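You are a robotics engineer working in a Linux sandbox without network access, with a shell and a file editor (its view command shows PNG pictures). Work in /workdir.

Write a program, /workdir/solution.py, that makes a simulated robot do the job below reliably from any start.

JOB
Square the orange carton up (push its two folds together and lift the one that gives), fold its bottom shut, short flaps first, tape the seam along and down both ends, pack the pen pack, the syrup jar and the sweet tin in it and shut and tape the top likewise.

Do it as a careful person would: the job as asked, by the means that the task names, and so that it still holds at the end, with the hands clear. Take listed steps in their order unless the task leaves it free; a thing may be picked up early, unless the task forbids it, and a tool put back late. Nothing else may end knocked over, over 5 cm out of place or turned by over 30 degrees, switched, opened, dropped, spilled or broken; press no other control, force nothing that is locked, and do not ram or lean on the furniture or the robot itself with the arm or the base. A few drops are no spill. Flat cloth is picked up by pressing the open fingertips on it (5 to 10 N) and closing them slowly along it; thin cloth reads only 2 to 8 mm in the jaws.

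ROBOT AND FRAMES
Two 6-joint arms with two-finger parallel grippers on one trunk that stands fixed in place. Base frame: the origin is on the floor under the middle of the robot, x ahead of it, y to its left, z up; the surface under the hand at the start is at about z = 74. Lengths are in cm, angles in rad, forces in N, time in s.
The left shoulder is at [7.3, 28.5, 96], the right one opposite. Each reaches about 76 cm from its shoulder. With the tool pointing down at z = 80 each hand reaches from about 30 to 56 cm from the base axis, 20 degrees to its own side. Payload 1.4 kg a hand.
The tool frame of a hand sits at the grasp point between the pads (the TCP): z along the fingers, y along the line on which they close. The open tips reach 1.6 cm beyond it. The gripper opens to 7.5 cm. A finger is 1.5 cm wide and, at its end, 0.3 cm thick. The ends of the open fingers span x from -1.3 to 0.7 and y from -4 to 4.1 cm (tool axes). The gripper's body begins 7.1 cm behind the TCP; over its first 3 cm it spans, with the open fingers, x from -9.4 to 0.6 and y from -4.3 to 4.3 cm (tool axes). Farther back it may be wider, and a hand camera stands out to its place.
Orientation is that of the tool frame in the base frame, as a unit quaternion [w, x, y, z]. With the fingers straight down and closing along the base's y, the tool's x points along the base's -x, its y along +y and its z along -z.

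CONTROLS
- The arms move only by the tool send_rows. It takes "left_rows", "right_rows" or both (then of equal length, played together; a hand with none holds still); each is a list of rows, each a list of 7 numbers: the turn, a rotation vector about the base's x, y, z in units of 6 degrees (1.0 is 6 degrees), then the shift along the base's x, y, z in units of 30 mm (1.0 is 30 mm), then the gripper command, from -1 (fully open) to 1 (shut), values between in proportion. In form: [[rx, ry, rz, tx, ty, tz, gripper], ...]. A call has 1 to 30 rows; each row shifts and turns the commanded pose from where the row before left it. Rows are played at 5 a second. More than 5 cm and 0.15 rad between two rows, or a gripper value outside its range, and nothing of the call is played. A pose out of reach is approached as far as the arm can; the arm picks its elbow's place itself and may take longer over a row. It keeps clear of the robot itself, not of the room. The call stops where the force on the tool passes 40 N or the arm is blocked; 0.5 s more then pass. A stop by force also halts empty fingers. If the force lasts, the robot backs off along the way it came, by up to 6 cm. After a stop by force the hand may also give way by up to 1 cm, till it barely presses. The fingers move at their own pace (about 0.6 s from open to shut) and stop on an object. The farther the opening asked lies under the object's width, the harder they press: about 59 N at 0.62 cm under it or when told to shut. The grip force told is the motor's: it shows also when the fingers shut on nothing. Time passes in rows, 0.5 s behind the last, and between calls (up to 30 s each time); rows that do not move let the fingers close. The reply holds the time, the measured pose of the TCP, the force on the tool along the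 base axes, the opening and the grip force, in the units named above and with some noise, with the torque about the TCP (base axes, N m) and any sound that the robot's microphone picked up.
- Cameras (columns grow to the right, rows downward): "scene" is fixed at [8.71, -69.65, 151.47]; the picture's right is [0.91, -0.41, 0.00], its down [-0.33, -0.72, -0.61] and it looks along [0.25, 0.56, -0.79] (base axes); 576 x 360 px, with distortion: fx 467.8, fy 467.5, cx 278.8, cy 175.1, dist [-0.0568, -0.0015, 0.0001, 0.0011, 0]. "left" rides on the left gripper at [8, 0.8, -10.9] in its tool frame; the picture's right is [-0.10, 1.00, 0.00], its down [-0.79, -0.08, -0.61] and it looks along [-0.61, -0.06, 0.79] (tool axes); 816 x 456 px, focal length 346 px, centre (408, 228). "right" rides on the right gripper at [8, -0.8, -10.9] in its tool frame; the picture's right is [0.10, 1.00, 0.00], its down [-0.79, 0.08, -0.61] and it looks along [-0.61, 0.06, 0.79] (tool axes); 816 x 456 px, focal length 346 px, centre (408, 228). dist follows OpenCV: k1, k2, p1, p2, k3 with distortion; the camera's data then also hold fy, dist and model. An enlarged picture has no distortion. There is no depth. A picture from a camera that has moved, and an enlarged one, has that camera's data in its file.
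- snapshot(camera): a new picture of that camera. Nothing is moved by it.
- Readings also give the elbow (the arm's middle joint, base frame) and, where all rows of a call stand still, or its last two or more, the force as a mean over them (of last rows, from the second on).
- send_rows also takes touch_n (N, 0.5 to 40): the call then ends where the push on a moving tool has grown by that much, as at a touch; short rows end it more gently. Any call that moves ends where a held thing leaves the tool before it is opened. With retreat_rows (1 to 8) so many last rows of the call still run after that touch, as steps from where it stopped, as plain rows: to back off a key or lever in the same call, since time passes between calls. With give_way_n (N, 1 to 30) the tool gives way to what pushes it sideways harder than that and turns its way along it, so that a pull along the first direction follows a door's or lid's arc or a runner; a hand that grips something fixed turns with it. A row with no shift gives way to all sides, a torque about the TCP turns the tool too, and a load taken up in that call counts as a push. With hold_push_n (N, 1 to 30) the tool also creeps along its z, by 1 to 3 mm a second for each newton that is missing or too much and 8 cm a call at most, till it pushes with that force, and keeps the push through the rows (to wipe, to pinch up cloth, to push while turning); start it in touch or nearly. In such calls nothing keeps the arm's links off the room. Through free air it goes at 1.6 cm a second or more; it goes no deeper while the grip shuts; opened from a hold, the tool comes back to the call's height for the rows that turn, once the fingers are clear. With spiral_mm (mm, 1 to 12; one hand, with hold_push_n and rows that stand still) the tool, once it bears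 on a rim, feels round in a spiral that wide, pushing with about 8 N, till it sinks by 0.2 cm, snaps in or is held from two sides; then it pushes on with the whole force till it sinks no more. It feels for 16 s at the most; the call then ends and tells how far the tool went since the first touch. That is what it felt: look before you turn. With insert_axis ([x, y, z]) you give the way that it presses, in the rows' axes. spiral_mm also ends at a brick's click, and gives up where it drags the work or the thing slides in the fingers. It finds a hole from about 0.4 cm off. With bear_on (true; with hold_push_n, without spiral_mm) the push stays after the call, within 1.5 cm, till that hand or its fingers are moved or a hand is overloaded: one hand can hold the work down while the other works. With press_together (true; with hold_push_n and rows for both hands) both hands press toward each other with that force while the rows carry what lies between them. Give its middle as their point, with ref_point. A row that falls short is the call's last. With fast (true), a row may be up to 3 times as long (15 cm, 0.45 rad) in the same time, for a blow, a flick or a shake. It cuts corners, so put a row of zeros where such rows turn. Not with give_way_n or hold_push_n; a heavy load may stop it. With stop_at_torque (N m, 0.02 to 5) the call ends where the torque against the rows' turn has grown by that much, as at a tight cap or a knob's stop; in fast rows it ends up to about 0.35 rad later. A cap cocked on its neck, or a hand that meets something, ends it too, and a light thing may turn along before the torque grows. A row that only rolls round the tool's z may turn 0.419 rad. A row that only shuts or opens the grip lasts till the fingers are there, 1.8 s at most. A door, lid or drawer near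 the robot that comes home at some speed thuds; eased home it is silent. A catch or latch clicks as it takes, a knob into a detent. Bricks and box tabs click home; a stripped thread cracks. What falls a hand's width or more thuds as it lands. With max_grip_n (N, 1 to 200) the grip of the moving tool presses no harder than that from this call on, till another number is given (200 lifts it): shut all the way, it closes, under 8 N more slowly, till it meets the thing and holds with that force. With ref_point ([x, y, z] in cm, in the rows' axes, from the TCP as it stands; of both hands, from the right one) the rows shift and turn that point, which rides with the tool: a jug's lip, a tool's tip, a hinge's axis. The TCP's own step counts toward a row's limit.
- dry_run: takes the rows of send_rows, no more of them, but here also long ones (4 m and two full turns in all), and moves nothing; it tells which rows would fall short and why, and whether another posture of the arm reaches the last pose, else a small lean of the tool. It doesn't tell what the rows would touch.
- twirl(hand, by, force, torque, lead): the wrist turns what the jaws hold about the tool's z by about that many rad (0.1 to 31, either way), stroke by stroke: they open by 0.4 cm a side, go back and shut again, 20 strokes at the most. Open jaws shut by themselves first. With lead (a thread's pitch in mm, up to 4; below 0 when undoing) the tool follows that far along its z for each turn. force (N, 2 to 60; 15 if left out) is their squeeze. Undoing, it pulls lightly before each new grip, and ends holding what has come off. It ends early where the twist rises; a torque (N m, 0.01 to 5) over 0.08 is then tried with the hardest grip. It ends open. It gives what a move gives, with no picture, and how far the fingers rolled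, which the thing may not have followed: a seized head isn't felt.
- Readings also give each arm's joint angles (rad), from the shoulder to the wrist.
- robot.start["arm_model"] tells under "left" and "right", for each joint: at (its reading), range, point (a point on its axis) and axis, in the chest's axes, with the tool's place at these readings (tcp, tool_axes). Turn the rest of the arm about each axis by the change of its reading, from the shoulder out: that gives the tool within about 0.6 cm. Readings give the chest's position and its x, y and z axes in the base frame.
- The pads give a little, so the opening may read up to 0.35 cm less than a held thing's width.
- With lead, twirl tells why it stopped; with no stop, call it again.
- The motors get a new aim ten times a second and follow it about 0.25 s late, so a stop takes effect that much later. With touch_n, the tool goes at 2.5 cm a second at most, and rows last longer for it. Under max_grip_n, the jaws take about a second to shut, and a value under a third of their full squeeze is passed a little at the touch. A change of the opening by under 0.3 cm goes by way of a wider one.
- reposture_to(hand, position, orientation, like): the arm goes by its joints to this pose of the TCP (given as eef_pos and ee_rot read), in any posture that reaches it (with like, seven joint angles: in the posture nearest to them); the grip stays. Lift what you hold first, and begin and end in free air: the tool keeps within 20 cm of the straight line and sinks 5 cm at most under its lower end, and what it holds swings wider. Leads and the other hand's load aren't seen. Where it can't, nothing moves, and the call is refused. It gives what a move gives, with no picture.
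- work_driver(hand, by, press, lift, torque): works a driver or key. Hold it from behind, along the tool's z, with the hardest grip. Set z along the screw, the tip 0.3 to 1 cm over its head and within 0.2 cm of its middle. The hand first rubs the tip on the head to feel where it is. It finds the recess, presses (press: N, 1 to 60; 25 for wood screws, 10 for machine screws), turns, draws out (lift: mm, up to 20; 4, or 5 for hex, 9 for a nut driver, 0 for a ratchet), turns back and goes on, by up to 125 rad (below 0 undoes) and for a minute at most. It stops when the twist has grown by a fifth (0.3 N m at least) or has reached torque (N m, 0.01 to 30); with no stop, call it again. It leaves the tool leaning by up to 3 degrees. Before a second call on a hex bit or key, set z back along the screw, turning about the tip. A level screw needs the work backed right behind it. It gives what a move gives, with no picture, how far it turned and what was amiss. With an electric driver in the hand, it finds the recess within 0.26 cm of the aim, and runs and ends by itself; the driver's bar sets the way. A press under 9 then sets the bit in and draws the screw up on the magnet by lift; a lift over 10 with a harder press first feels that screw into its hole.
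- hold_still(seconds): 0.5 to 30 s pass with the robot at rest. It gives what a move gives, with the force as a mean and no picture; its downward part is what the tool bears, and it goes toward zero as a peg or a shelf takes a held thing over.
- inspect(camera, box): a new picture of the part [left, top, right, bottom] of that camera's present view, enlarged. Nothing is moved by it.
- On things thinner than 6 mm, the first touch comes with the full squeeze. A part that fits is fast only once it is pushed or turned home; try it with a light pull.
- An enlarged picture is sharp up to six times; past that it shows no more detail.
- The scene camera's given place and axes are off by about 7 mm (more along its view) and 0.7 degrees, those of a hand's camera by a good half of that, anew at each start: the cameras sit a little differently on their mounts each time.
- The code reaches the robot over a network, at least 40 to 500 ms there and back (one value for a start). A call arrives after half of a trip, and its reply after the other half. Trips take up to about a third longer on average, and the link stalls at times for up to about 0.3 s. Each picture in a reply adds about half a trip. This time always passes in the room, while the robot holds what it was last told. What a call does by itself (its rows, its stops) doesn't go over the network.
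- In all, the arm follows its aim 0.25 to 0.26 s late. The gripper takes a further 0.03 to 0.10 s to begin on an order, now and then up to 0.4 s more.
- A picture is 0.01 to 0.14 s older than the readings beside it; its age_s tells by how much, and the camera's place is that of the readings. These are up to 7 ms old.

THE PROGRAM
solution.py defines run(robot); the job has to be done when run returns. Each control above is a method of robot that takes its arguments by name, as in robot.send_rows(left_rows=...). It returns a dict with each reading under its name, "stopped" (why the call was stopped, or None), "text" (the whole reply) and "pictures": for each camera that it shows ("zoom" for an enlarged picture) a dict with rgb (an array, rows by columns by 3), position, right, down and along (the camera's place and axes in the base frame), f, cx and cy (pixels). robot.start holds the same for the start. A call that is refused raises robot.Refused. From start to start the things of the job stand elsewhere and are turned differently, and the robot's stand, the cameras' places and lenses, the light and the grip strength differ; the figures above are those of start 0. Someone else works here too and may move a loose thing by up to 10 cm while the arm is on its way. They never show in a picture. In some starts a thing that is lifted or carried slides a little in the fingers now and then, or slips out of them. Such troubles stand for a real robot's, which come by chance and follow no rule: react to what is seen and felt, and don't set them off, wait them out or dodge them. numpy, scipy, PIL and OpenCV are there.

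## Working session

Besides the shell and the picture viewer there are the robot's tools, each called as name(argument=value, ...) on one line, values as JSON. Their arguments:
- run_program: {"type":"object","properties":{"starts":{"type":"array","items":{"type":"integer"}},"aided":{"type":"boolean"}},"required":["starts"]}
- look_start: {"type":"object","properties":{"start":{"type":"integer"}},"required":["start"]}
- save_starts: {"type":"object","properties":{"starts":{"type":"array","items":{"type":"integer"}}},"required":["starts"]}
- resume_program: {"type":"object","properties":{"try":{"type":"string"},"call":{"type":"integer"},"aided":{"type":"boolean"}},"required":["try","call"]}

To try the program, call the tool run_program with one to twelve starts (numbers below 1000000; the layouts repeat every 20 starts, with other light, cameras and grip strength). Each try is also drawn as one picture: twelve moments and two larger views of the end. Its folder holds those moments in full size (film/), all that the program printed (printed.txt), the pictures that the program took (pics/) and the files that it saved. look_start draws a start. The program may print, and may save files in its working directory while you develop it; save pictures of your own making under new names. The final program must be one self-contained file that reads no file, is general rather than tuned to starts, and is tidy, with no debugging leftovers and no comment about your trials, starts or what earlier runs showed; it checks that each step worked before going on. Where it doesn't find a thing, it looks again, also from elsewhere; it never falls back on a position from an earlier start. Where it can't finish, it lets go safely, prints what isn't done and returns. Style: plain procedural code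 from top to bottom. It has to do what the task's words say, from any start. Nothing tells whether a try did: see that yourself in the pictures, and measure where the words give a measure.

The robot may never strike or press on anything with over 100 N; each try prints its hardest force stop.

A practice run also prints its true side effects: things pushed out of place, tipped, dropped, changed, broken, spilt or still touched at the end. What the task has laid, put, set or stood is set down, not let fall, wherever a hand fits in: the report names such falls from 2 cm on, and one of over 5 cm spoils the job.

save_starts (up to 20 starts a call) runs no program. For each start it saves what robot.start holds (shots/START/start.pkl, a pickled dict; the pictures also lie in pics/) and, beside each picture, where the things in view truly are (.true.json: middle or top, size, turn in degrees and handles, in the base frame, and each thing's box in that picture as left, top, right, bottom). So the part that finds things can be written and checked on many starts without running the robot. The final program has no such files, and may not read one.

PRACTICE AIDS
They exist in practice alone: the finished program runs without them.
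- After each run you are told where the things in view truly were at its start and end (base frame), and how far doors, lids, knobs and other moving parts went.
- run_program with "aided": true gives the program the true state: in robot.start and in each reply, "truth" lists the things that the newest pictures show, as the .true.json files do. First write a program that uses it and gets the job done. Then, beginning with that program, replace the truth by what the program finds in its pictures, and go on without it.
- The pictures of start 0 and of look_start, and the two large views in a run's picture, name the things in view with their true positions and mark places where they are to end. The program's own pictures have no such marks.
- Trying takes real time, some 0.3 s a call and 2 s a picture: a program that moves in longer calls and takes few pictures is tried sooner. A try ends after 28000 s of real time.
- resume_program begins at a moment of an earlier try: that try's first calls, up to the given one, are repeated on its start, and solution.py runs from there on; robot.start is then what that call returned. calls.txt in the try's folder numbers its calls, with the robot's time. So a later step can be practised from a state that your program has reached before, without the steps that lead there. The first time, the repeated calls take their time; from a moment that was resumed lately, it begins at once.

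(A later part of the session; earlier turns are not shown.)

```bash
cd /workdir && ls && wc src/*.py dev/harness.py && cat mk && cat src/1_arm.py
```

```text
dev
lg
mk
pics
py
runs
sheet
shots
solution.py
src
start0
v
  372  2062 15030 src/1_arm.py
  332  2606 19564 src/2_see.py
  804  5022 37725 src/3_job.py
   69   657  5115 dev/harness.py
 1577 10347 77434 total
#!/usr/bin/env python3
# mk [run:mark ...]: experiment() from stdin -> solution.py
import sys,glob,pickle,base64,ast,os
res={}
for a in sys.argv[1:]:
    r,k=a.split(':');f=glob.glob('/workdir/runs/%s*/log.pkl'%r)[0]
    m=pickle.load(open(f,'rb'))['marks'][k]
    res[a]=base64.b64encode(m).decode();print(f.split('/')[-2],'resume at call',pickle.loads(m)['n'])
fs=sorted(glob.glob('/workdir/src/*.py'))+['/workdir/dev/harness.py']+['/workdir/dev/watch.py']
s=''.join(open(f).read() for f in fs)+'\nRESUME=%r\n'%res+sys.stdin.read()
ast.parse(s);open('/workdir/solution.py','w').write(s)
"""Erects a flat carton, tapes its bottom, packs three goods and tapes its top.

Lengths are in cm and forces in N; angles are in degrees, joint angles in rad. A pose is a pair (position, axes) of a TCP.
The arms are soft, so a push is made by commanding a pose as far beyond the contact as the joints will give.
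"""
import itertools
import re
from contextlib import suppress

import cv2
import numpy as np
from scipy.spatial.transform import Rotation

X, Y, Z = np.eye(3)
TABLE = 74.0
HANDS = ("left", "right")
SIDE = {"left": 1, "right": -1}

LOW = np.array([-2.58, -1.536, 0.035, -1.536, 0.035, -2.059])
HIGH = np.array([2.58, 2.059, 3.054, 1.536, 3.107, 2.059])
STIFFNESS = np.array([8000, 8000, 8000, 1000, 1000, 1000])
UPPER_ARM, FOREARM, CRANK = 26.4, np.hypot(24.5, 6.0), np.arctan2(6.0, 24.5)
WRIST_TO_TCP = np.array([4.4, 0, 16.63])
TIP, OPEN = 1.6, 7.5

# Both hands and the tape gun reach every side of a carton that stands here with its seam at this heading.
WORK_PLACE, WORK_SEAM = np.array([40.5, 1.0, 0.0]), -26.0
FLAT_PLACE = np.array([38.0, -10.0, 0.0])
# Half length, half width and height of the room that the carton takes in each posture.
BULK = {"flat": (13, 18, 1.3), "tube": (13, 9, 21.5), "inverted": (11, 8, 26.2), "on end": (10, 8, 21.5), "upright": (11, 8, 19)}
# Height of the hinges of the upper long flaps.
RIM = {"inverted": 92.65, "upright": 85.45}
# Each wall's heading from the seam, its distance from the middle and the height of its flap's hinge over the rim.
WALLS = {"far": (0, 10.6, -0.35), "near": (180, 10.6, -0.35), "left": (90, 7.8, 0), "right": (-90, 7.8, 0)}
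# Length, width and height.
GOODS = {"pen pack": (13.0, 4.5, 2.2), "syrup jar": (4.8, 4.8, 3.8), "sweet tin": (5.2, 5.2, 2.8)}
# The gun's frame lies where its handle is gripped: x towards the nose, z up when it lies on the table.
GUN, GUN_LEVEL, GUN_WEIGHT = "tape gun", 76.9, 4.3
GUN_ROLL, GUN_ROLLER, GUN_MASS = np.array([9.1, 2.85, 0]), np.array([19.9, -3.0, 0]), np.array([8.0, 1.7, 0])
NO_BALLS = np.zeros((0, 4))

state = {}
carton = {}
things = {}


class Trouble(Exception):
    """A step did not work, and may be tried again."""


class Defeat(Exception):
    """The job cannot be finished."""


# ---------------------------------------------------------------- geometry

def vec(*values):
    return np.array(values, float)


def unit(v):
    return v / np.linalg.norm(v)


def sin(degrees):
    return np.sin(np.radians(degrees))


def cos(degrees):
    return np.cos(np.radians(degrees))


def heading(degrees):
    return vec(cos(degrees), sin(degrees), 0)


def bearing(v):
    return np.degrees(np.arctan2(v[1], v[0]))


def wrap(degrees, period=360):
    return (degrees + period / 2) % period - period / 2


def spin(axis, angle):
    """The turn by an angle in rad about a unit axis."""
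    x, y, z = axis
    cross = np.array([[0, -z, y], [z, 0, -x], [-y, x, 0]])
    return np.eye(3) + np.sin(angle) * cross + (1 - np.cos(angle)) * cross @ cross


def turn(axis, degrees):
    return spin(axis, np.radians(degrees))


def rotvec(axes):
    return Rotation.from_matrix(axes).as_rotvec()


def rotmat(v):
    return Rotation.from_rotvec(v).as_matrix()


def down(yaw):
    """Tool axes with the fingers down and the camera on the side away from the heading yaw."""
    return turn(Z, yaw) @ np.diag([-1.0, 1.0, -1.0])


def slant(way, lean, yaw):
    """The axes down(yaw), leant so that the fingers point towards the heading way."""
    return turn(heading(way + 90), -lean) @ down(yaw)


def tip_at(point, axes):
    return point - axes[:, 2] * TIP, axes


def shifted(pose, shift):
    return pose[0] + shift, pose[1]


# ---------------------------------------------------------------- the arms

def other(hand):
    return HANDS[hand == "left"]


def shoulder(hand):
    return vec(6, 30 * SIDE[hand], 96)


def chain(hand, q):
    """The elbow, the end of the forearm and the pose at these joint angles."""
    swivel = spin(Z, q[0])
    elbow = shoulder(hand) + swivel @ (2 * X + spin(Y, q[1])[:, 2] * UPPER_ARM)
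    forearm = elbow + swivel @ spin(Y, q[1] + q[2] - CRANK)[:, 2] * FOREARM
    wrist = swivel @ spin(Y, q[1] + q[2] + q[3])
    axes = wrist @ spin(X, q[4] - np.pi / 2) @ spin(Z, q[5])
    return elbow, forearm, (forearm + wrist[:, 2] * 7.4 + axes @ WRIST_TO_TCP, axes)


def pose_of(hand, q):
    return chain(hand, q)[2]


def joints_for(hand, pose):
    wrist = pose[0] - pose[1] @ WRIST_TO_TCP - shoulder(hand)
    swivel = np.arctan2(wrist[1], wrist[0])
    axes = spin(Z, -swivel) @ pose[1]
    pitch = (np.arctan2(axes[0, 2], axes[2, 2]) + 1) % (2 * np.pi) - 1
    out, up = np.hypot(*wrist[:2]) - 2 - 7.4 * np.sin(pitch), wrist[2] - 7.4 * np.cos(pitch)
    stretch = (out ** 2 + up ** 2 - UPPER_ARM ** 2 - FOREARM ** 2) / (2 * UPPER_ARM * FOREARM)
    bend = np.arccos(np.clip(stretch, -1, 1))
    lift = np.arctan2(out, up) - np.arctan2(FOREARM * np.sin(bend), UPPER_ARM + FOREARM * np.cos(bend))
    return vec(swivel, lift, bend + CRANK - np.sqrt(2 * max(stretch - 1, 0)), pitch - lift - bend - CRANK,
               np.arccos(np.clip(axes[1, 2], -1, 1)), np.arctan2(axes[1, 0], axes[1, 1]))


def leeway(hand, pose):
    """How far (rad) the arm is from a joint's end or from full stretch; below 0 the pose is out of reach."""
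    q = joints_for(hand, pose)
    return min((q - LOW).min(), (HIGH - q).min(), q[2] - CRANK - 0.15)


def loaded(hand, pose, *loads):
    """The pose to command so that the soft arm stands at pose while it exerts these (force, point) loads."""
    q = joints_for(hand, pose)
    position, axes = pose_of(hand, q)
    torque = np.zeros(6)
    for joint, nudge in enumerate(np.eye(6) * 1e-4):
        moved, turned = pose_of(hand, q + nudge)
        for force, point in loads:
            torque[joint] += force @ (moved - position + (turned - axes) @ axes.T @ (point - pose[0])) * 1e4
    moved, turned = pose_of(hand, np.clip(q + torque / STIFFNESS, LOW, HIGH))
    return pose[0] + moved - position, turned @ axes.T @ pose[1]


def pushing(hand, point, axes, force):
    """A step that holds the fingertips at a point while they push with a force."""
    return {hand: loaded(hand, tip_at(point, axes), (force, point))}


def hand_balls(pose, gap):
    """Balls (x, y, z, radius) that cover the fingers, the gripper, its camera and the wrist."""
    balls = [(8, 0, -10.9, 2.2), (4, 0, -12, 1.2), (-4.4, 0, -11, 4), (-4.4, 0, -17, 5)]
    for side in (-1, 1):
        balls += [(0, side * (gap / 2 + 0.2), 1, 0.6), (-0.5, side * (gap / 2 + 0.5), -1.5, 1.1), (-1.5, side * (gap / 2 + 0.8), -4.5, 2),
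                  (-0.7, side * 3, -8.4, 1.8), (-8.1, side * 3, -8.4, 1.8)]
    return placed(np.array(balls), pose)


def placed(balls, pose):
    return np.c_[pose[0] + balls[:, :3] @ pose[1].T, balls[:, 3]]


def arm_balls(hand, q):
    elbow, forearm, pose = chain(hand, q)
    links = [(*(elbow + (forearm - elbow) * k / 3), 5.5) for k in range(4)]
    return np.vstack([hand_balls(pose, state["gap"][hand]), placed(state["load"][hand], pose), links])


def ball_gaps(balls, others):
    return (np.linalg.norm(balls[:, None, :3] - others[None, :, :3], axis=2) - others[None, :, 3]).min(axis=1, initial=99) - balls[:, 3]


def box_gaps(balls, centre, half, axes=np.eye(3)):
    beyond = np.abs((balls[:, :3] - centre) @ axes) - half
    return np.linalg.norm(np.maximum(beyond, 0), axis=1) + np.minimum(beyond.max(axis=1), 0) - balls[:, 3]


def carton_gaps(balls):
    return box_gaps(balls, carton["centre"] + Z * TABLE, BULK[carton["posture"]], turn(Z, carton["seam"]))


def clearances(balls, others):
    """How far each ball is from what lies on the table, the robot's plate and mast, the back of the table, the carton and other balls."""
    return np.array([balls[:, 2] - balls[:, 3] - TABLE - 4,
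                     box_gaps(balls, vec(0, 0, 90), vec(15, 45, 2)),
                     box_gaps(balls, vec(-10, 0, 120), vec(8, 10, 40)),
                     box_gaps(balls, vec(66, -25, 86), vec(2, 38, 17), turn(Y, 36)),
                     carton_gaps(balls),
                     ball_gaps(balls, others) - 1])


# ---------------------------------------------------------------- moving

def call(control, **arguments):
    try:
        reply = getattr(state["robot"], control)(**arguments)
    except state["robot"].Refused as refusal:
        raise Trouble(f"{control} was refused: {refusal}")
    if "left_eef_pos" in reply:
        state["reply"] = reply
    state["heard"] += str(reply.get("heard", ""))
    return reply


def measured(hand):
    w, x, y, z = state["reply"][hand + "_ee_rot"]
    return vec(*state["reply"][hand + "_eef_pos"]), Rotation.from_quat([x, y, z, w]).as_matrix()


def fingertip(hand):
    position, axes = measured(hand)
    return position + axes[:, 2] * TIP


def opening(hand):
    return state["reply"][hand + "_finger_gap"]


def between(a, b, share):
    return a[0] + (b[0] - a[0]) * share, rotmat(rotvec(b[1] @ a[1].T) * share) @ a[1]


def apart(a, b):
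    """The distance and the angle (rad) between two poses."""
    return vec(np.linalg.norm(b[0] - a[0]), np.linalg.norm(rotvec(b[1] @ a[1].T)))


def play(paths, **options):
    """Sends one call of rows, each a (pose, gap), and keeps track of the commanded poses."""
    rows, before = {}, dict(state["pose"])
    for hand, path in paths.items():
        poses = [before[hand]] + [pose for pose, _ in path]
        rows[hand + "_rows"] = [np.r_[rotvec(b[1] @ a[1].T) / np.radians(6), (b[0] - a[0]) / 3, 1 - 2 * gap / OPEN].tolist()
                                for a, (b, gap) in zip(poses, path)]
    reply = call("send_rows", **rows, **options)
    for hand, path in paths.items():
        state["pose"][hand], state["gap"][hand] = path[-1]
    short = [text for key, text in reply.items() if "out of reach" in key]
    if reply["stopped"] or short:
        for hand in paths:
            state["pose"][hand] = measured(hand)
            state["adrift"].add(hand)
        if not reply["stopped"]:
            row = int(re.search(r"\d+", short[0]).group())
            for hand, path in paths.items():
                state["pose"][hand] = between(path[row - 2][0] if row > 1 else before[hand], path[row - 1][0], 0.5)
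        raise Trouble(reply["stopped"] or short[0])


def move(*steps, gaps=None, pace=2.0, **options):
    """Moves along straight lines through steps, each a dict of poses by hand, at pace cm a row.

    gaps gives by hand the opening of the fingers, or a list of openings, one for each step.
    """
    last = dict(state["pose"])
    paths = {hand: [] for hand in HANDS if any(hand in step for step in steps)}
    openings = {hand: np.broadcast_to((gaps or {}).get(hand, state["gap"][hand]), len(steps)) for hand in paths}
    for k, step in enumerate(steps):
        count = int(max((apart(last[hand], pose) / (pace, min(0.05 * pace, 0.14))).max() for hand, pose in step.items())) + 1
        for hand, path in paths.items():
            path += [(between(last[hand], step.get(hand, last[hand]), (i + 1) / count), openings[hand][k]) for i in range(count)]
        last.update(step)
    for hand, path in paths.items():
        if min(leeway(hand, pose) for pose, _ in path) < min(leeway(hand, state["pose"][hand]), 0) - 0.03:
            raise Trouble(f"the {hand} hand cannot reach that far")
    for first in range(0, max(len(path) for path in paths.values()), 30):
        play({hand: path[first:first + 30] for hand, path in paths.items()}, **options)


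def set_fingers(hand, gap, squeeze=200):
    call("send_rows", **{hand + "_rows": [[0] * 6 + [1 - 2 * gap / OPEN]] * 2}, max_grip_n=squeeze)
    state["gap"][hand] = gap


def joint_path(hand, *corners):
    """Joint angles along straight lines through the corners, a row apart; a loaded hand goes slower."""
    path, row = [], vec(4.4, 0.13) * (0.75 if len(state["load"][hand]) else 1)
    for a, b in zip(corners, corners[1:]):
        poses = [pose_of(hand, q) for q in np.linspace(a, b, 5)]
        count = 4 * max((apart(*pair) / row).max() for pair in zip(poses, poses[1:]))
        path += list(np.linspace(a, b, int(count) + 2)[1:])
    return path


def plan(hand, joints, goal):
    """A path of joint angles that keeps clear of things: straight if it can be, else by way of the best of many detours."""
    start = joints[hand]
    others = np.vstack([arm_balls(other(hand), joints[other(hand)]), [(*shoulder(h), 3) for h in HANDS]])
    ends = [clearances(arm_balls(hand, q), others) for q in (start, goal)]

    def intrusion(path):
        total = 0
        for q in path:
            wanted = np.minimum(4, np.minimum(ends[0] + 6 * np.abs(q - start).max(), ends[1] + 6 * np.abs(q - goal).max()))
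            total += ((wanted - clearances(arm_balls(hand, q), others)).max(axis=1, initial=0) ** 2).sum()
            total += 50 * (np.abs(joints_for(hand, pose_of(hand, q)) - q).max() > 0.01)
        return total

    random = np.random.default_rng(0)
    via, best = (start + goal) / 2, joint_path(hand, start, goal)
    least = intrusion(best)
    for _ in range(150):
        if least < 1:
            break
        trial = np.clip(via + random.normal(size=6) * random.uniform(0.05, 0.45), LOW + vec(0.1, 0.3, 0.5, 0.1, 0.1, 0.1), HIGH - 0.1)
        path = joint_path(hand, start, trial, goal)
        depth = intrusion(path)
        if depth + 0.2 * len(path) < least + 0.2 * len(best):
            via, best, least = trial, path, depth
    return best


def travel(step, gaps=None):
    """Takes the hands through free air to their poses: together if they keep clear of each other, else in turn."""
    paths, joints = {}, {hand: joints_for(hand, state["pose"][hand]) for hand in HANDS}
    for hand, pose in step.items():
        if leeway(hand, pose) < -0.02:
            raise Trouble(f"the {hand} hand cannot reach that far")
        paths[hand] = plan(hand, joints, joints_for(hand, pose))
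        joints[hand] = paths[hand][-1]
    rows = [{hand: path[min(k, len(path) - 1)] for hand, path in paths.items()} for k in range(max(map(len, paths.values())))]
    if len(paths) == 2:
        room = [ball_gaps(*[arm_balls(hand, q) for hand, q in row.items()]).min() for row in rows]
        if min(room) < min(8, room[0], room[-1]):
            rows = [{hand: q} for hand, path in paths.items() for q in path]
    move(*[{hand: pose_of(hand, q) for hand, q in row.items()} for row in rows], gaps=gaps, pace=4.8)


def settle(step):
    """Travels with open hands to poses away from the work; after a stop, this also puts the commanded poses right."""
    pending = {hand: pose for hand, pose in step.items() if apart(state["pose"][hand], pose).max() > 0.01 or state["gap"][hand] < OPEN}
    if pending:
        travel(pending, gaps=dict.fromkeys(pending, OPEN))
    for hand in state["adrift"] & set(step):
        position, axes = step[hand]
        call("reposture_to", hand=hand, position=position.tolist(), orientation=np.roll(Rotation.from_matrix(axes).as_quat(), 1).tolist())
        state["adrift"].remove(hand)
```

```bash
cd /workdir && cat src/2_see.py | head -420
```

```text
# ---------------------------------------------------------------- matching models to pictures

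# The robot's own open fingers in the left camera's picture.
FINGERS = np.array([(135, 370), (312, 175), (325, 175), (338, 215), (338, 345), (505, 345), (484, 185), (500, 160), (545, 205), (655, 295),
                    (715, 370), (715, 456), (135, 456)])
# Middle and half width of the hue, and the least saturation.
COLOURS = {"orange": (26, 14, 0.48), "red": (358, 11, 0.3), "green": (115, 35, 0.25)}
# How far a hand may be turned about its TCP (degrees) and shifted from where it is read, in the tool's axes.
HAND_ERROR = vec(2.5, 2.5, 2.5, 0.7, 0.7, 0.7)


def ramp(value, low, high):
    return np.clip((value - low) / (high - low), 0, 1)


def colour_maps(rgb):
    """How well each pixel has each colour, from 0 to 1, and its hue and saturation."""
    hue, saturation, value = cv2.split(cv2.cvtColor(cv2.GaussianBlur(np.float32(rgb), (0, 0), 0.8), cv2.COLOR_RGB2HSV))
    maps = {colour: ramp(np.abs(wrap(hue - middle)), width + 4, width - 2) * ramp(saturation, pale - 0.12, pale + 0.12)
            for colour, (middle, width, pale) in COLOURS.items()}
    dark = ramp(value / (cv2.morphologyEx(value, cv2.MORPH_CLOSE, np.ones((161, 161))) + 1), 0.62, 0.35) * ramp(saturation, 0.55, 0.4)
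    return {**maps, "hue": hue, "saturation": saturation, "black": cv2.morphologyEx(dark, cv2.MORPH_CLOSE, np.ones((11, 11)))}


def remounted(view):
    """The true place of a hand's camera on its mount, from where the open fingertips stay dark in all its pictures."""
    position, axes = view["pose"]
    tips, seen = position + np.array([(0.6, -3.9, TIP), (0.6, 3.9, TIP)]) @ axes.T, []
    expected = project(view, tips, np.zeros(6))
    for left, top in np.int32(expected) - 28:
        patch = state["brightest"][view["hand"]][top:top + 56, left:left + 56]
        rows, columns = np.nonzero(patch < np.percentile(patch, (5, 50)).mean())
        seen.append((left + columns[:15].mean(), top + rows[0]) if len(rows) else (0, 0))
    slopes = np.array([(project(view, tips + way, np.zeros(6)) - expected).ravel() for way in np.eye(3) * 0.1]).T * 10
    shift, misfit = np.linalg.lstsq(slopes, (seen - expected).ravel(), rcond=None)[:2]
    return view["position"] - shift * (np.linalg.norm(shift) < 1.3 and misfit[0] < 6)


def make_view(hand, picture, pose, gap):
    hidden = cv2.fillPoly(np.zeros(picture["rgb"].shape[:2], np.uint8), [FINGERS], 1)
    hidden = cv2.dilate(hidden, np.ones((17, 17 + int(35 * abs(OPEN - gap)))))[:, ::SIDE[hand]]
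    if gap > OPEN - 0.06:
        state["brightest"][hand] = np.maximum(state["brightest"][hand], picture["rgb"].max(axis=2))
    view = {**picture, **colour_maps(picture["rgb"]), "hand": hand, "pose": pose, "free": hidden == 0, "error": state["error"][hand]}
    return {**view, "position": remounted(view)}


def look(hand):
    picture = call("snapshot", camera=hand)["pictures"][hand]
    return make_view(hand, picture, measured(hand), opening(hand))


def project(view, points, error=None):
    """The pixels of points, allowing for the error of the hand that carries the camera."""
    position, axes = view["pose"]
    error = view["error"] if error is None else error
    twist = rotmat(axes @ np.radians(error[:3]))
    lens = position + axes @ error[3:] + twist @ (view["position"] - position)
    local = (points - lens) @ twist @ np.column_stack([view["right"], view["down"], view["along"]])
    return local[..., :2] / np.maximum(local[..., 2:], 1) * view["f"] + (view["cx"], view["cy"])


def sample(image, pixels):
    return cv2.remap(np.float32(image), np.float32(pixels), None, cv2.INTER_LINEAR)


def slab(middle, *edges):
    """The corners of a box with these three edges."""
    return middle + np.array(list(itertools.product((-0.5, 0.5), repeat=3))) @ np.array(edges)


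def drum(middle, radius, bottom, top):
    return np.array([middle + heading(way) * radius + Z * z for way in range(0, 360, 20) for z in (bottom, top)])


def silhouette(size, parts):
    mask = np.zeros(size, np.uint8)
    for corners in parts:
        cv2.fillConvexPoly(mask, cv2.convexHull(np.int32(corners * 16)), 1, shift=4)
    return mask


def edge_misses(view, colour, corners, starts, reach):
    """Points on the outline of a projected model, as weights of its corners; their normals; and how far out the colour ends at each."""
    weights, normals = [np.zeros(len(corners))], [X[:2]]
    for first, last in zip(starts, starts[1:]):
        hull = first + cv2.convexHull(np.float32(corners[first:last]), returnPoints=False)[:, 0]
        for a, b in zip(hull, np.roll(hull, -1)):
            side = corners[b] - corners[a]
            count = min(int(np.linalg.norm(side) / 6 + 0.6), 60)
            for share in (np.arange(count) + 0.5) / max(count, 1):
                weights.append(np.bincount([a, b], [1 - share, share], len(corners)))
                normals.append(unit(vec(side[1], -side[0])))
    weights, normals, offsets = np.array(weights), np.array(normals), np.arange(-reach - 4, reach + 5)
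    lines = (weights @ corners)[:, None] + normals[:, None] * offsets[None, :, None]
    inside = cv2.morphologyEx(silhouette(view["free"].shape, np.split(corners, starts[1:-1])), cv2.MORPH_CLOSE, np.ones((5, 5)))
    free = cv2.erode(np.uint8(sample(view["free"], lines) > 0.99), np.ones((1, 7)))
    keep = (sample(inside, lines)[:, reach + 6] < 0.5) & (free[:, reach + 4] > 0)
    steps = cv2.filter2D(sample(view[colour], lines), -1, np.float32([[1, 1, 2, 2, 0, -2, -2, -1, -1]]) / 6) * free
    best = offsets[np.argmax(steps * (1 - 0.5 * np.abs(offsets) / reach), axis=1)]
    near = np.maximum(steps, 0) ** 3 * (np.abs(offsets - best[:, None]) <= 2)
    misses = np.where(near.max(axis=1) > 0.25 ** 3, near @ offsets / (near.sum(axis=1) + 1e-9) + 0.8, 999)
    return weights[keep], normals[keep], misses[keep]


def fit(views, colour, shape, guess, spread, slack=1.0):
    """Lays the outline of a model on the edges of its colour, changing its values and the errors of the hands by no more than it must.

    The values are x, y, yaw and the arguments of shape, which gives the model's parts.
    Returns a score for comparing fits, the share of the visible outline that matches, the values and the errors.
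    """
    def corners(values):
        return np.vstack(shape(*values[3:])) @ turn(Z, values[2]).T + vec(*values[:2], TABLE)

    size, starts = len(guess), np.cumsum([0] + [len(part) for part in shape(*guess[3:])])
    prior = np.concatenate([guess] + [view["error"] for view in views])
    values, spreads = prior, np.concatenate([spread] + [HAND_ERROR * slack] * len(views))
    for reach in (40, 40, 25, 25, 15, 10, 6, 4):
        nudged = [values, *(values + np.eye(len(values)) * 0.01)]
        points = [corners(v[:size]) for v in nudged[:size + 1]]
        points += points[:1] * (len(values) - size)
        rows, wanted, hits = [np.diag(1 / spreads)], [(prior - values) / spreads], []
        for k, view in enumerate(views):
            drawn = np.array([project(view, p, v[size + 6 * k:][:6]) for v, p in zip(nudged, points)])
            weights, normals, misses = edge_misses(view, colour, drawn[0], starts, reach)
            trust = (misses < 999) / (1 + (misses * 2.5 / reach) ** 2) / (1.5 + reach / 5)
            rows.append(np.einsum("psk,sk,s->sp", weights @ (drawn[1:] - drawn[0]) * 100, normals, trust))
            wanted.append(misses * trust)
            hits.extend(np.abs(misses) < 2.5)
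            view["drawn"] = weights @ drawn[0], misses
        values = values + np.linalg.lstsq(np.vstack(rows), np.concatenate(wanted), rcond=None)[0]
    share = sum(hits) / (len(hits) + 3)
    return share * sum(hits) ** 0.4, share, values[:size], values[size:].reshape(-1, 6)


def likely_places(views, colour, parts, yaws):
    """The few (x, y, yaw) at which a plan of the table, drawn from the views, looks most like the plan of the parts."""
    x, y = np.meshgrid(np.arange(8, 76, 0.5), np.arange(-90, 50, 0.5))
    grid = np.dstack([x, y, np.full_like(x, TABLE + np.mean([part[:, 2].mean() for part in parts]))])
    shown, lacking = (np.max([sample(np.abs(level - view[colour]) * view["free"], project(view, grid)) for view in views], axis=0) for level in (0, 1))
    shown, likeness = shown * (1 - lacking), []
    for yaw in yaws:
        plan = silhouette((101, 101), [(part @ turn(Z, yaw).T)[:, :2] * 2 + 50 for part in parts])
        ring = cv2.dilate(plan, np.ones((11, 11))) - cv2.dilate(plan, np.ones((5, 5)))
        likeness.append(cv2.filter2D(shown - lacking / 2, -1, plan / plan.sum(), borderType=cv2.BORDER_CONSTANT)
                        + cv2.filter2D(lacking / 2 - shown, -1, ring / ring.sum(), borderType=cv2.BORDER_CONSTANT))
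    likeness, places = np.array(likeness), []
    for _ in range(3):
        k, *cell = np.unravel_index(likeness.argmax(), likeness.shape)
        places.append(vec(*grid[tuple(cell)][:2], yaws[k]))
        likeness[np.ix_(np.abs(wrap(np.array(yaws) - yaws[k])) < 30)] -= 9 * (np.hypot(x - places[-1][0], y - places[-1][1]) < 6)
    return places


# ---------------------------------------------------------------- finding things

def looking(target, way, dip, distance):
    """The pose in which the hand's camera sees the target between the open fingers, looking towards the heading way and down by dip."""
    axes = slant(way, 62 - dip, way)
    return target - (heading(way) * cos(dip) - Z * sin(dip)) * distance - axes @ vec(8, 0, -10.9), axes


# The two cameras see the work place from either side, and the right one its far end; the survey poses overlook the whole table.
WATCH = {"left": looking(WORK_PLACE + Z * 84, -55, 36, 47), "right": looking(WORK_PLACE + Z * 85.5, 50, 37, 46)}
FAR_WATCH = {"right": looking(vec(48, -3, 82), 100, 20, 28)}
SURVEYS = [{"left": looking(vec(46, 2, TABLE), -40, 47, 54), "right": looking(vec(44, -32, TABLE), 25, 47, 52)},
           {"left": looking(vec(42, 8, TABLE), 10, 55, 42), "right": looking(vec(42, -70, TABLE), -40, 47, 54)},
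           {"left": looking(vec(34, 8, TABLE), 20, 55, 42), "right": looking(vec(38, -58, TABLE), -10, 55, 42)}]
# For each loose thing: its colour, its parts of that colour, and the turn after which it looks the same again.
MODELS = {"pen pack": ("black", [slab(Z * 1.1, X * 13, Y * 4.5, Z * 2.2)], 180),
          "syrup jar": ("red", [drum(0, 2.4, 2.5, 3.8)], 10),
          "sweet tin": ("green", [drum(0, 2.6, 0, 2.8)], 10),
          GUN: ("red", [slab(vec(-3, 0, 2.9), X * 13, Y * 2.1, Z * 2.7), drum(GUN_ROLL, 3.7, 5.4, 5.5)], 360)}


def carton_parts(posture, shear, flaps):
    """The carton's panels, from its middle on the table and with its seam along x."""
    if posture == "flat":
        return [slab(Z * 0.4, X * 26.2, Y * 35.9 - Z * 0.2, Z * 0.7)]
    standing = posture in RIM
    long, short = (X * 10.68, heading(90 - shear) * 7.68) if standing else (turn(X, shear) @ Z * 10.68, Y * 7.68)
    axis, parts = Z if standing else -X, []
    middle = {"inverted": Z * 13.1, "upright": Z * 5.9, "tube": (long + 0.2) * Z, "on end": vec(3.5, 0, 10.9)}[posture]
    for wall, reach, span in (("far", long, short), ("near", -long, short), ("left", short, long), ("right", -short, long)):
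        out = unit(reach - unit(span) * (reach @ unit(span)))
        half = 5.55 + WALLS[wall][2]
        parts.append(slab(middle + reach / 2 + out * 0.09, span * 2 - unit(span) * 0.36, axis * half * 2, reach + out * 0.18))
        for end, angle in ((1, flaps[wall] * standing), (-1, 90 * (posture in ("on end", "upright")))):
            way = axis * end * cos(angle) - out * sin(angle)
            parts.append(slab(middle + reach + axis * end * half + way * 3.78, span * 2 - unit(span) * 0.7, way * 7.55, np.cross(way, unit(span)) * 0.35))
    return parts


def spot(along, across, height):
    """A point given from the middle of the carton: along its seam, to the left of it, and over the floor."""
    return carton["centre"] + turn(Z, carton["seam"]) @ vec(along, across, height)


def carton_shape(posture):
    return lambda shear, left, right: carton_parts(posture, shear, {**carton, "left": left, "right": right})


def carton_values():
    return vec(*carton["centre"][:2], carton["seam"], carton["shear"], *[45 * max(round(carton[hand] / 45), 0) for hand in HANDS])


def best_fit(views, colour, shape, guesses, spread, slack=1.0):
    return max((fit(views, colour, shape, guess, spread, slack) for guess in guesses), key=lambda match: match[0], default=(0, 0, None, None))


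def match_carton(views, postures):
    """Notes the carton's posture, place and form, and the hands' errors, if its outline is found in the views."""
    matches = {}
    for posture in postures:
        known, shape = carton_values(), carton_shape(posture)
        places = likely_places(views, "orange", shape(0, *known[4:]), range(-80, 50, 10))
        guesses = [known] + [np.r_[place, shear, known[4:]] for place, shear in ((places[0], 12), (places[0], -5), (places[1], 0))]
        matches[posture] = best_fit(views, "orange", shape, guesses, vec(5, 5, 15, 10, 20, 20))
    posture = max(matches, key=lambda posture: matches[posture][0])
    _, share, (x, y, seam, shear, left, right), errors = matches[posture]
    DEV["share"] = " ".join(f"{p[:2]}{m[1]:.2f}" for p, m in matches.items())
    if share >= 0.65:
        carton.update(posture=posture, centre=vec(x, y, 0), seam=seam, shear=shear, left=left, right=right)
        state["error"] = dict(zip(HANDS, errors))
    return share >= 0.65


def locate_carton(*postures):
    """Finds the carton with both cameras and returns their views; if postures are given, it may be in any of them."""
    for poses in ([SURVEYS[0], WATCH] if carton["posture"] == "flat" else [WATCH, SURVEYS[0]]) * 2:
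        settle(poses)
        views = [{**look(hand), "error": np.zeros(6)} for hand in HANDS]
        if match_carton(views, postures or [carton["posture"]]):
            return [{**view, "error": state["error"][view["hand"]]} for view in views]
    raise Defeat("the carton is not to be seen in a posture that can be worked on")


def aligned(view):
    """The view, with its hand's error put right by the carton if enough of that shows."""
    score, share, _, errors = fit([view], "orange", carton_shape(carton["posture"]), carton_values(), np.full(6, 0.01))
    return {**view, "error": errors[0]} if share > 0.65 and score > 3.5 else view


def sighted(hand, along):
    """Where a hand that is close by sees the middle of the carton's rim at a station: how far along and across from where it is noted.

    The hand's own error drops out of this. The view is returned too.
    """
    view, rim = {**look(hand), "error": np.zeros(6)}, RIM[carton["posture"]]
    _, share, (x, y, seam, *_), (error,) = fit([view], "orange", carton_shape(carton["posture"]), carton_values(), vec(1.5, 1.5, 4, 4, 6, 6))
    position, axes = view["pose"]
    seen = vec(x, y, rim) + heading(seam) * along - position - axes @ error[3:]
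    offset = (position + seen @ rotmat(axes @ np.radians(error[:3])) - spot(along, 0, rim)) @ turn(Z, carton["seam"])
    print("sight", hand[0], share, offset)
    if share < 0.5:
        return 0, 0, view
    return *offset[:2], {**view, "error": np.r_[error[:3], axes[2] * (axes[2] @ error[3:])]}


def flap_edge(view, end):
    """How far to the left of its noted place a hand sees the fluted edge of the standing long flap on its own side, near one end."""
    shifts = np.arange(-4, 4, 0.05)
    stations = [(along * end, 7.1) for along in np.arange(3, 9.5, 0.05)]
    brightness = np.log(carton_samples(view, "rgb", stations, 7.8 * SIDE[view["hand"]] + shifts)[..., 0] + 20)
    ripple = np.convolve(np.median(np.abs(brightness[6:] - brightness[:-6]), axis=0), np.ones(7) / 7, "same")
    print("edge", shifts[ripple.argmax()], ripple.max())
    return shifts[ripple.argmax()] * (ripple.max() > 0.2)


def plausible(view, name, x, y, yaw):
    """Whether a thing could lie here: within the hand's reach and, if it is the gun, with its roll of tape showing."""
    roll = sample(view["orange"], project(view, drum(vec(x, y, TABLE) + turn(Z, yaw) @ GUN_ROLL, 4.6, 2, 4.5)[None]))
    return np.hypot(*(shoulder(view["hand"])[:2] - (x, y))) < 76 and (name != GUN or roll.mean() > 0.2)


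def match_thing(view, name, least):
    """Notes where a thing lies, if at least this share of its outline is found in the view."""
    colour, parts, period = MODELS[name]
    guesses = [vec(*things[name][0][:2], things[name][1])] if name in things else []
    guesses += [place for place in likely_places([view], colour, parts, range(0, period, 10)) if plausible(view, name, *place)]
    _, share, values, _ = best_fit([view], colour, lambda: parts, guesses, vec(3, 3, 15), 0.4)
    DEV["share"] = f"{share:.2f}"
    if share >= least:
        things[name] = vec(*values[:2], 0), wrap(values[2], period)
    return share >= least


def look_closely(hand, name):
    return match_thing(look(hand), name, 0.5)


def find(*names):
    """Looks for loose things from one place after another: the right hand for the gun, the left hand for the goods."""
    missing = {name: HANDS[name == GUN] for name in names}
    for least, poses in itertools.product((0.75, 0.6), SURVEYS):
        settle({hand: poses[hand] for hand in missing.values()})
        views = {hand: aligned(look(hand)) for hand in HANDS if hand in missing.values()}
        missing = {name: hand for name, hand in missing.items() if not match_thing(views[hand], name, least)}
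        if not missing:
            return
    raise Defeat(f"the {' and the '.join(missing)} cannot be found")


def carton_samples(view, key, stations, acrosses):
    """One of a view's maps at stations (along the seam, over the shut top), a row for each, and at these distances to the left of the seam."""
    top = RIM[carton["posture"]] + 0.45
    return sample(view[key], project(view, np.array([[spot(along, across, top + rise) for across in acrosses] for along, rise in stations])))


def roller_seen(view):
    """Where the gun's roller hangs behind the far wall: to the left of the seam, and over the top. Its tape is yellower than the card."""
    rises, acrosses = np.arange(-2, 7, 0.1), np.arange(-8, 8, 0.1)
    hue, orange = (carton_samples(view, key, [(12, rise) for rise in rises], acrosses) for key in ("hue", "orange"))
    tape = (np.abs(hue - np.median(view["hue"][view["orange"] > 0.9]) - 5.5) < 3) * orange * (rises > -0.5)[:, None]
    pattern = np.full((29, 65), -0.5)
    pattern[6:, 8:-8] = 1
    likeness = cv2.filter2D(cv2.morphologyEx(tape, cv2.MORPH_CLOSE, np.ones((9, 1))), -1, pattern / (pattern > 0).sum(), borderType=cv2.BORDER_CONSTANT)
    row, column = np.unravel_index(likeness.argmax(), likeness.shape)
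    DEV["share"] = likeness.max()
    if likeness.max() < 0.25:
        raise Trouble("the gun's roller is not to be seen over the seam")
    return vec(acrosses[column], rises[row] - 0.3)


def tape_shows(view, stations):
    """Whether the seam is yellower or, where the tape shines, paler than the card beside it, at each station."""
    yellower, richer = (np.median(carton_samples(view, key, stations, np.linspace(-1.5, 1.5, 7)), axis=1)
                        - np.median(carton_samples(view, key, stations, (-5.5, -5, -4.5, -4, 4, 4.5, 5, 5.5)), axis=1) for key in ("hue", "saturation"))
    DEV.setdefault("yellower", []).append("".join(str(int(np.clip(round(v), 0, 9))) for v in np.maximum(yellower, 0) - 15 * richer))
    return np.maximum(yellower, 0) - 15 * richer > 2.5
```

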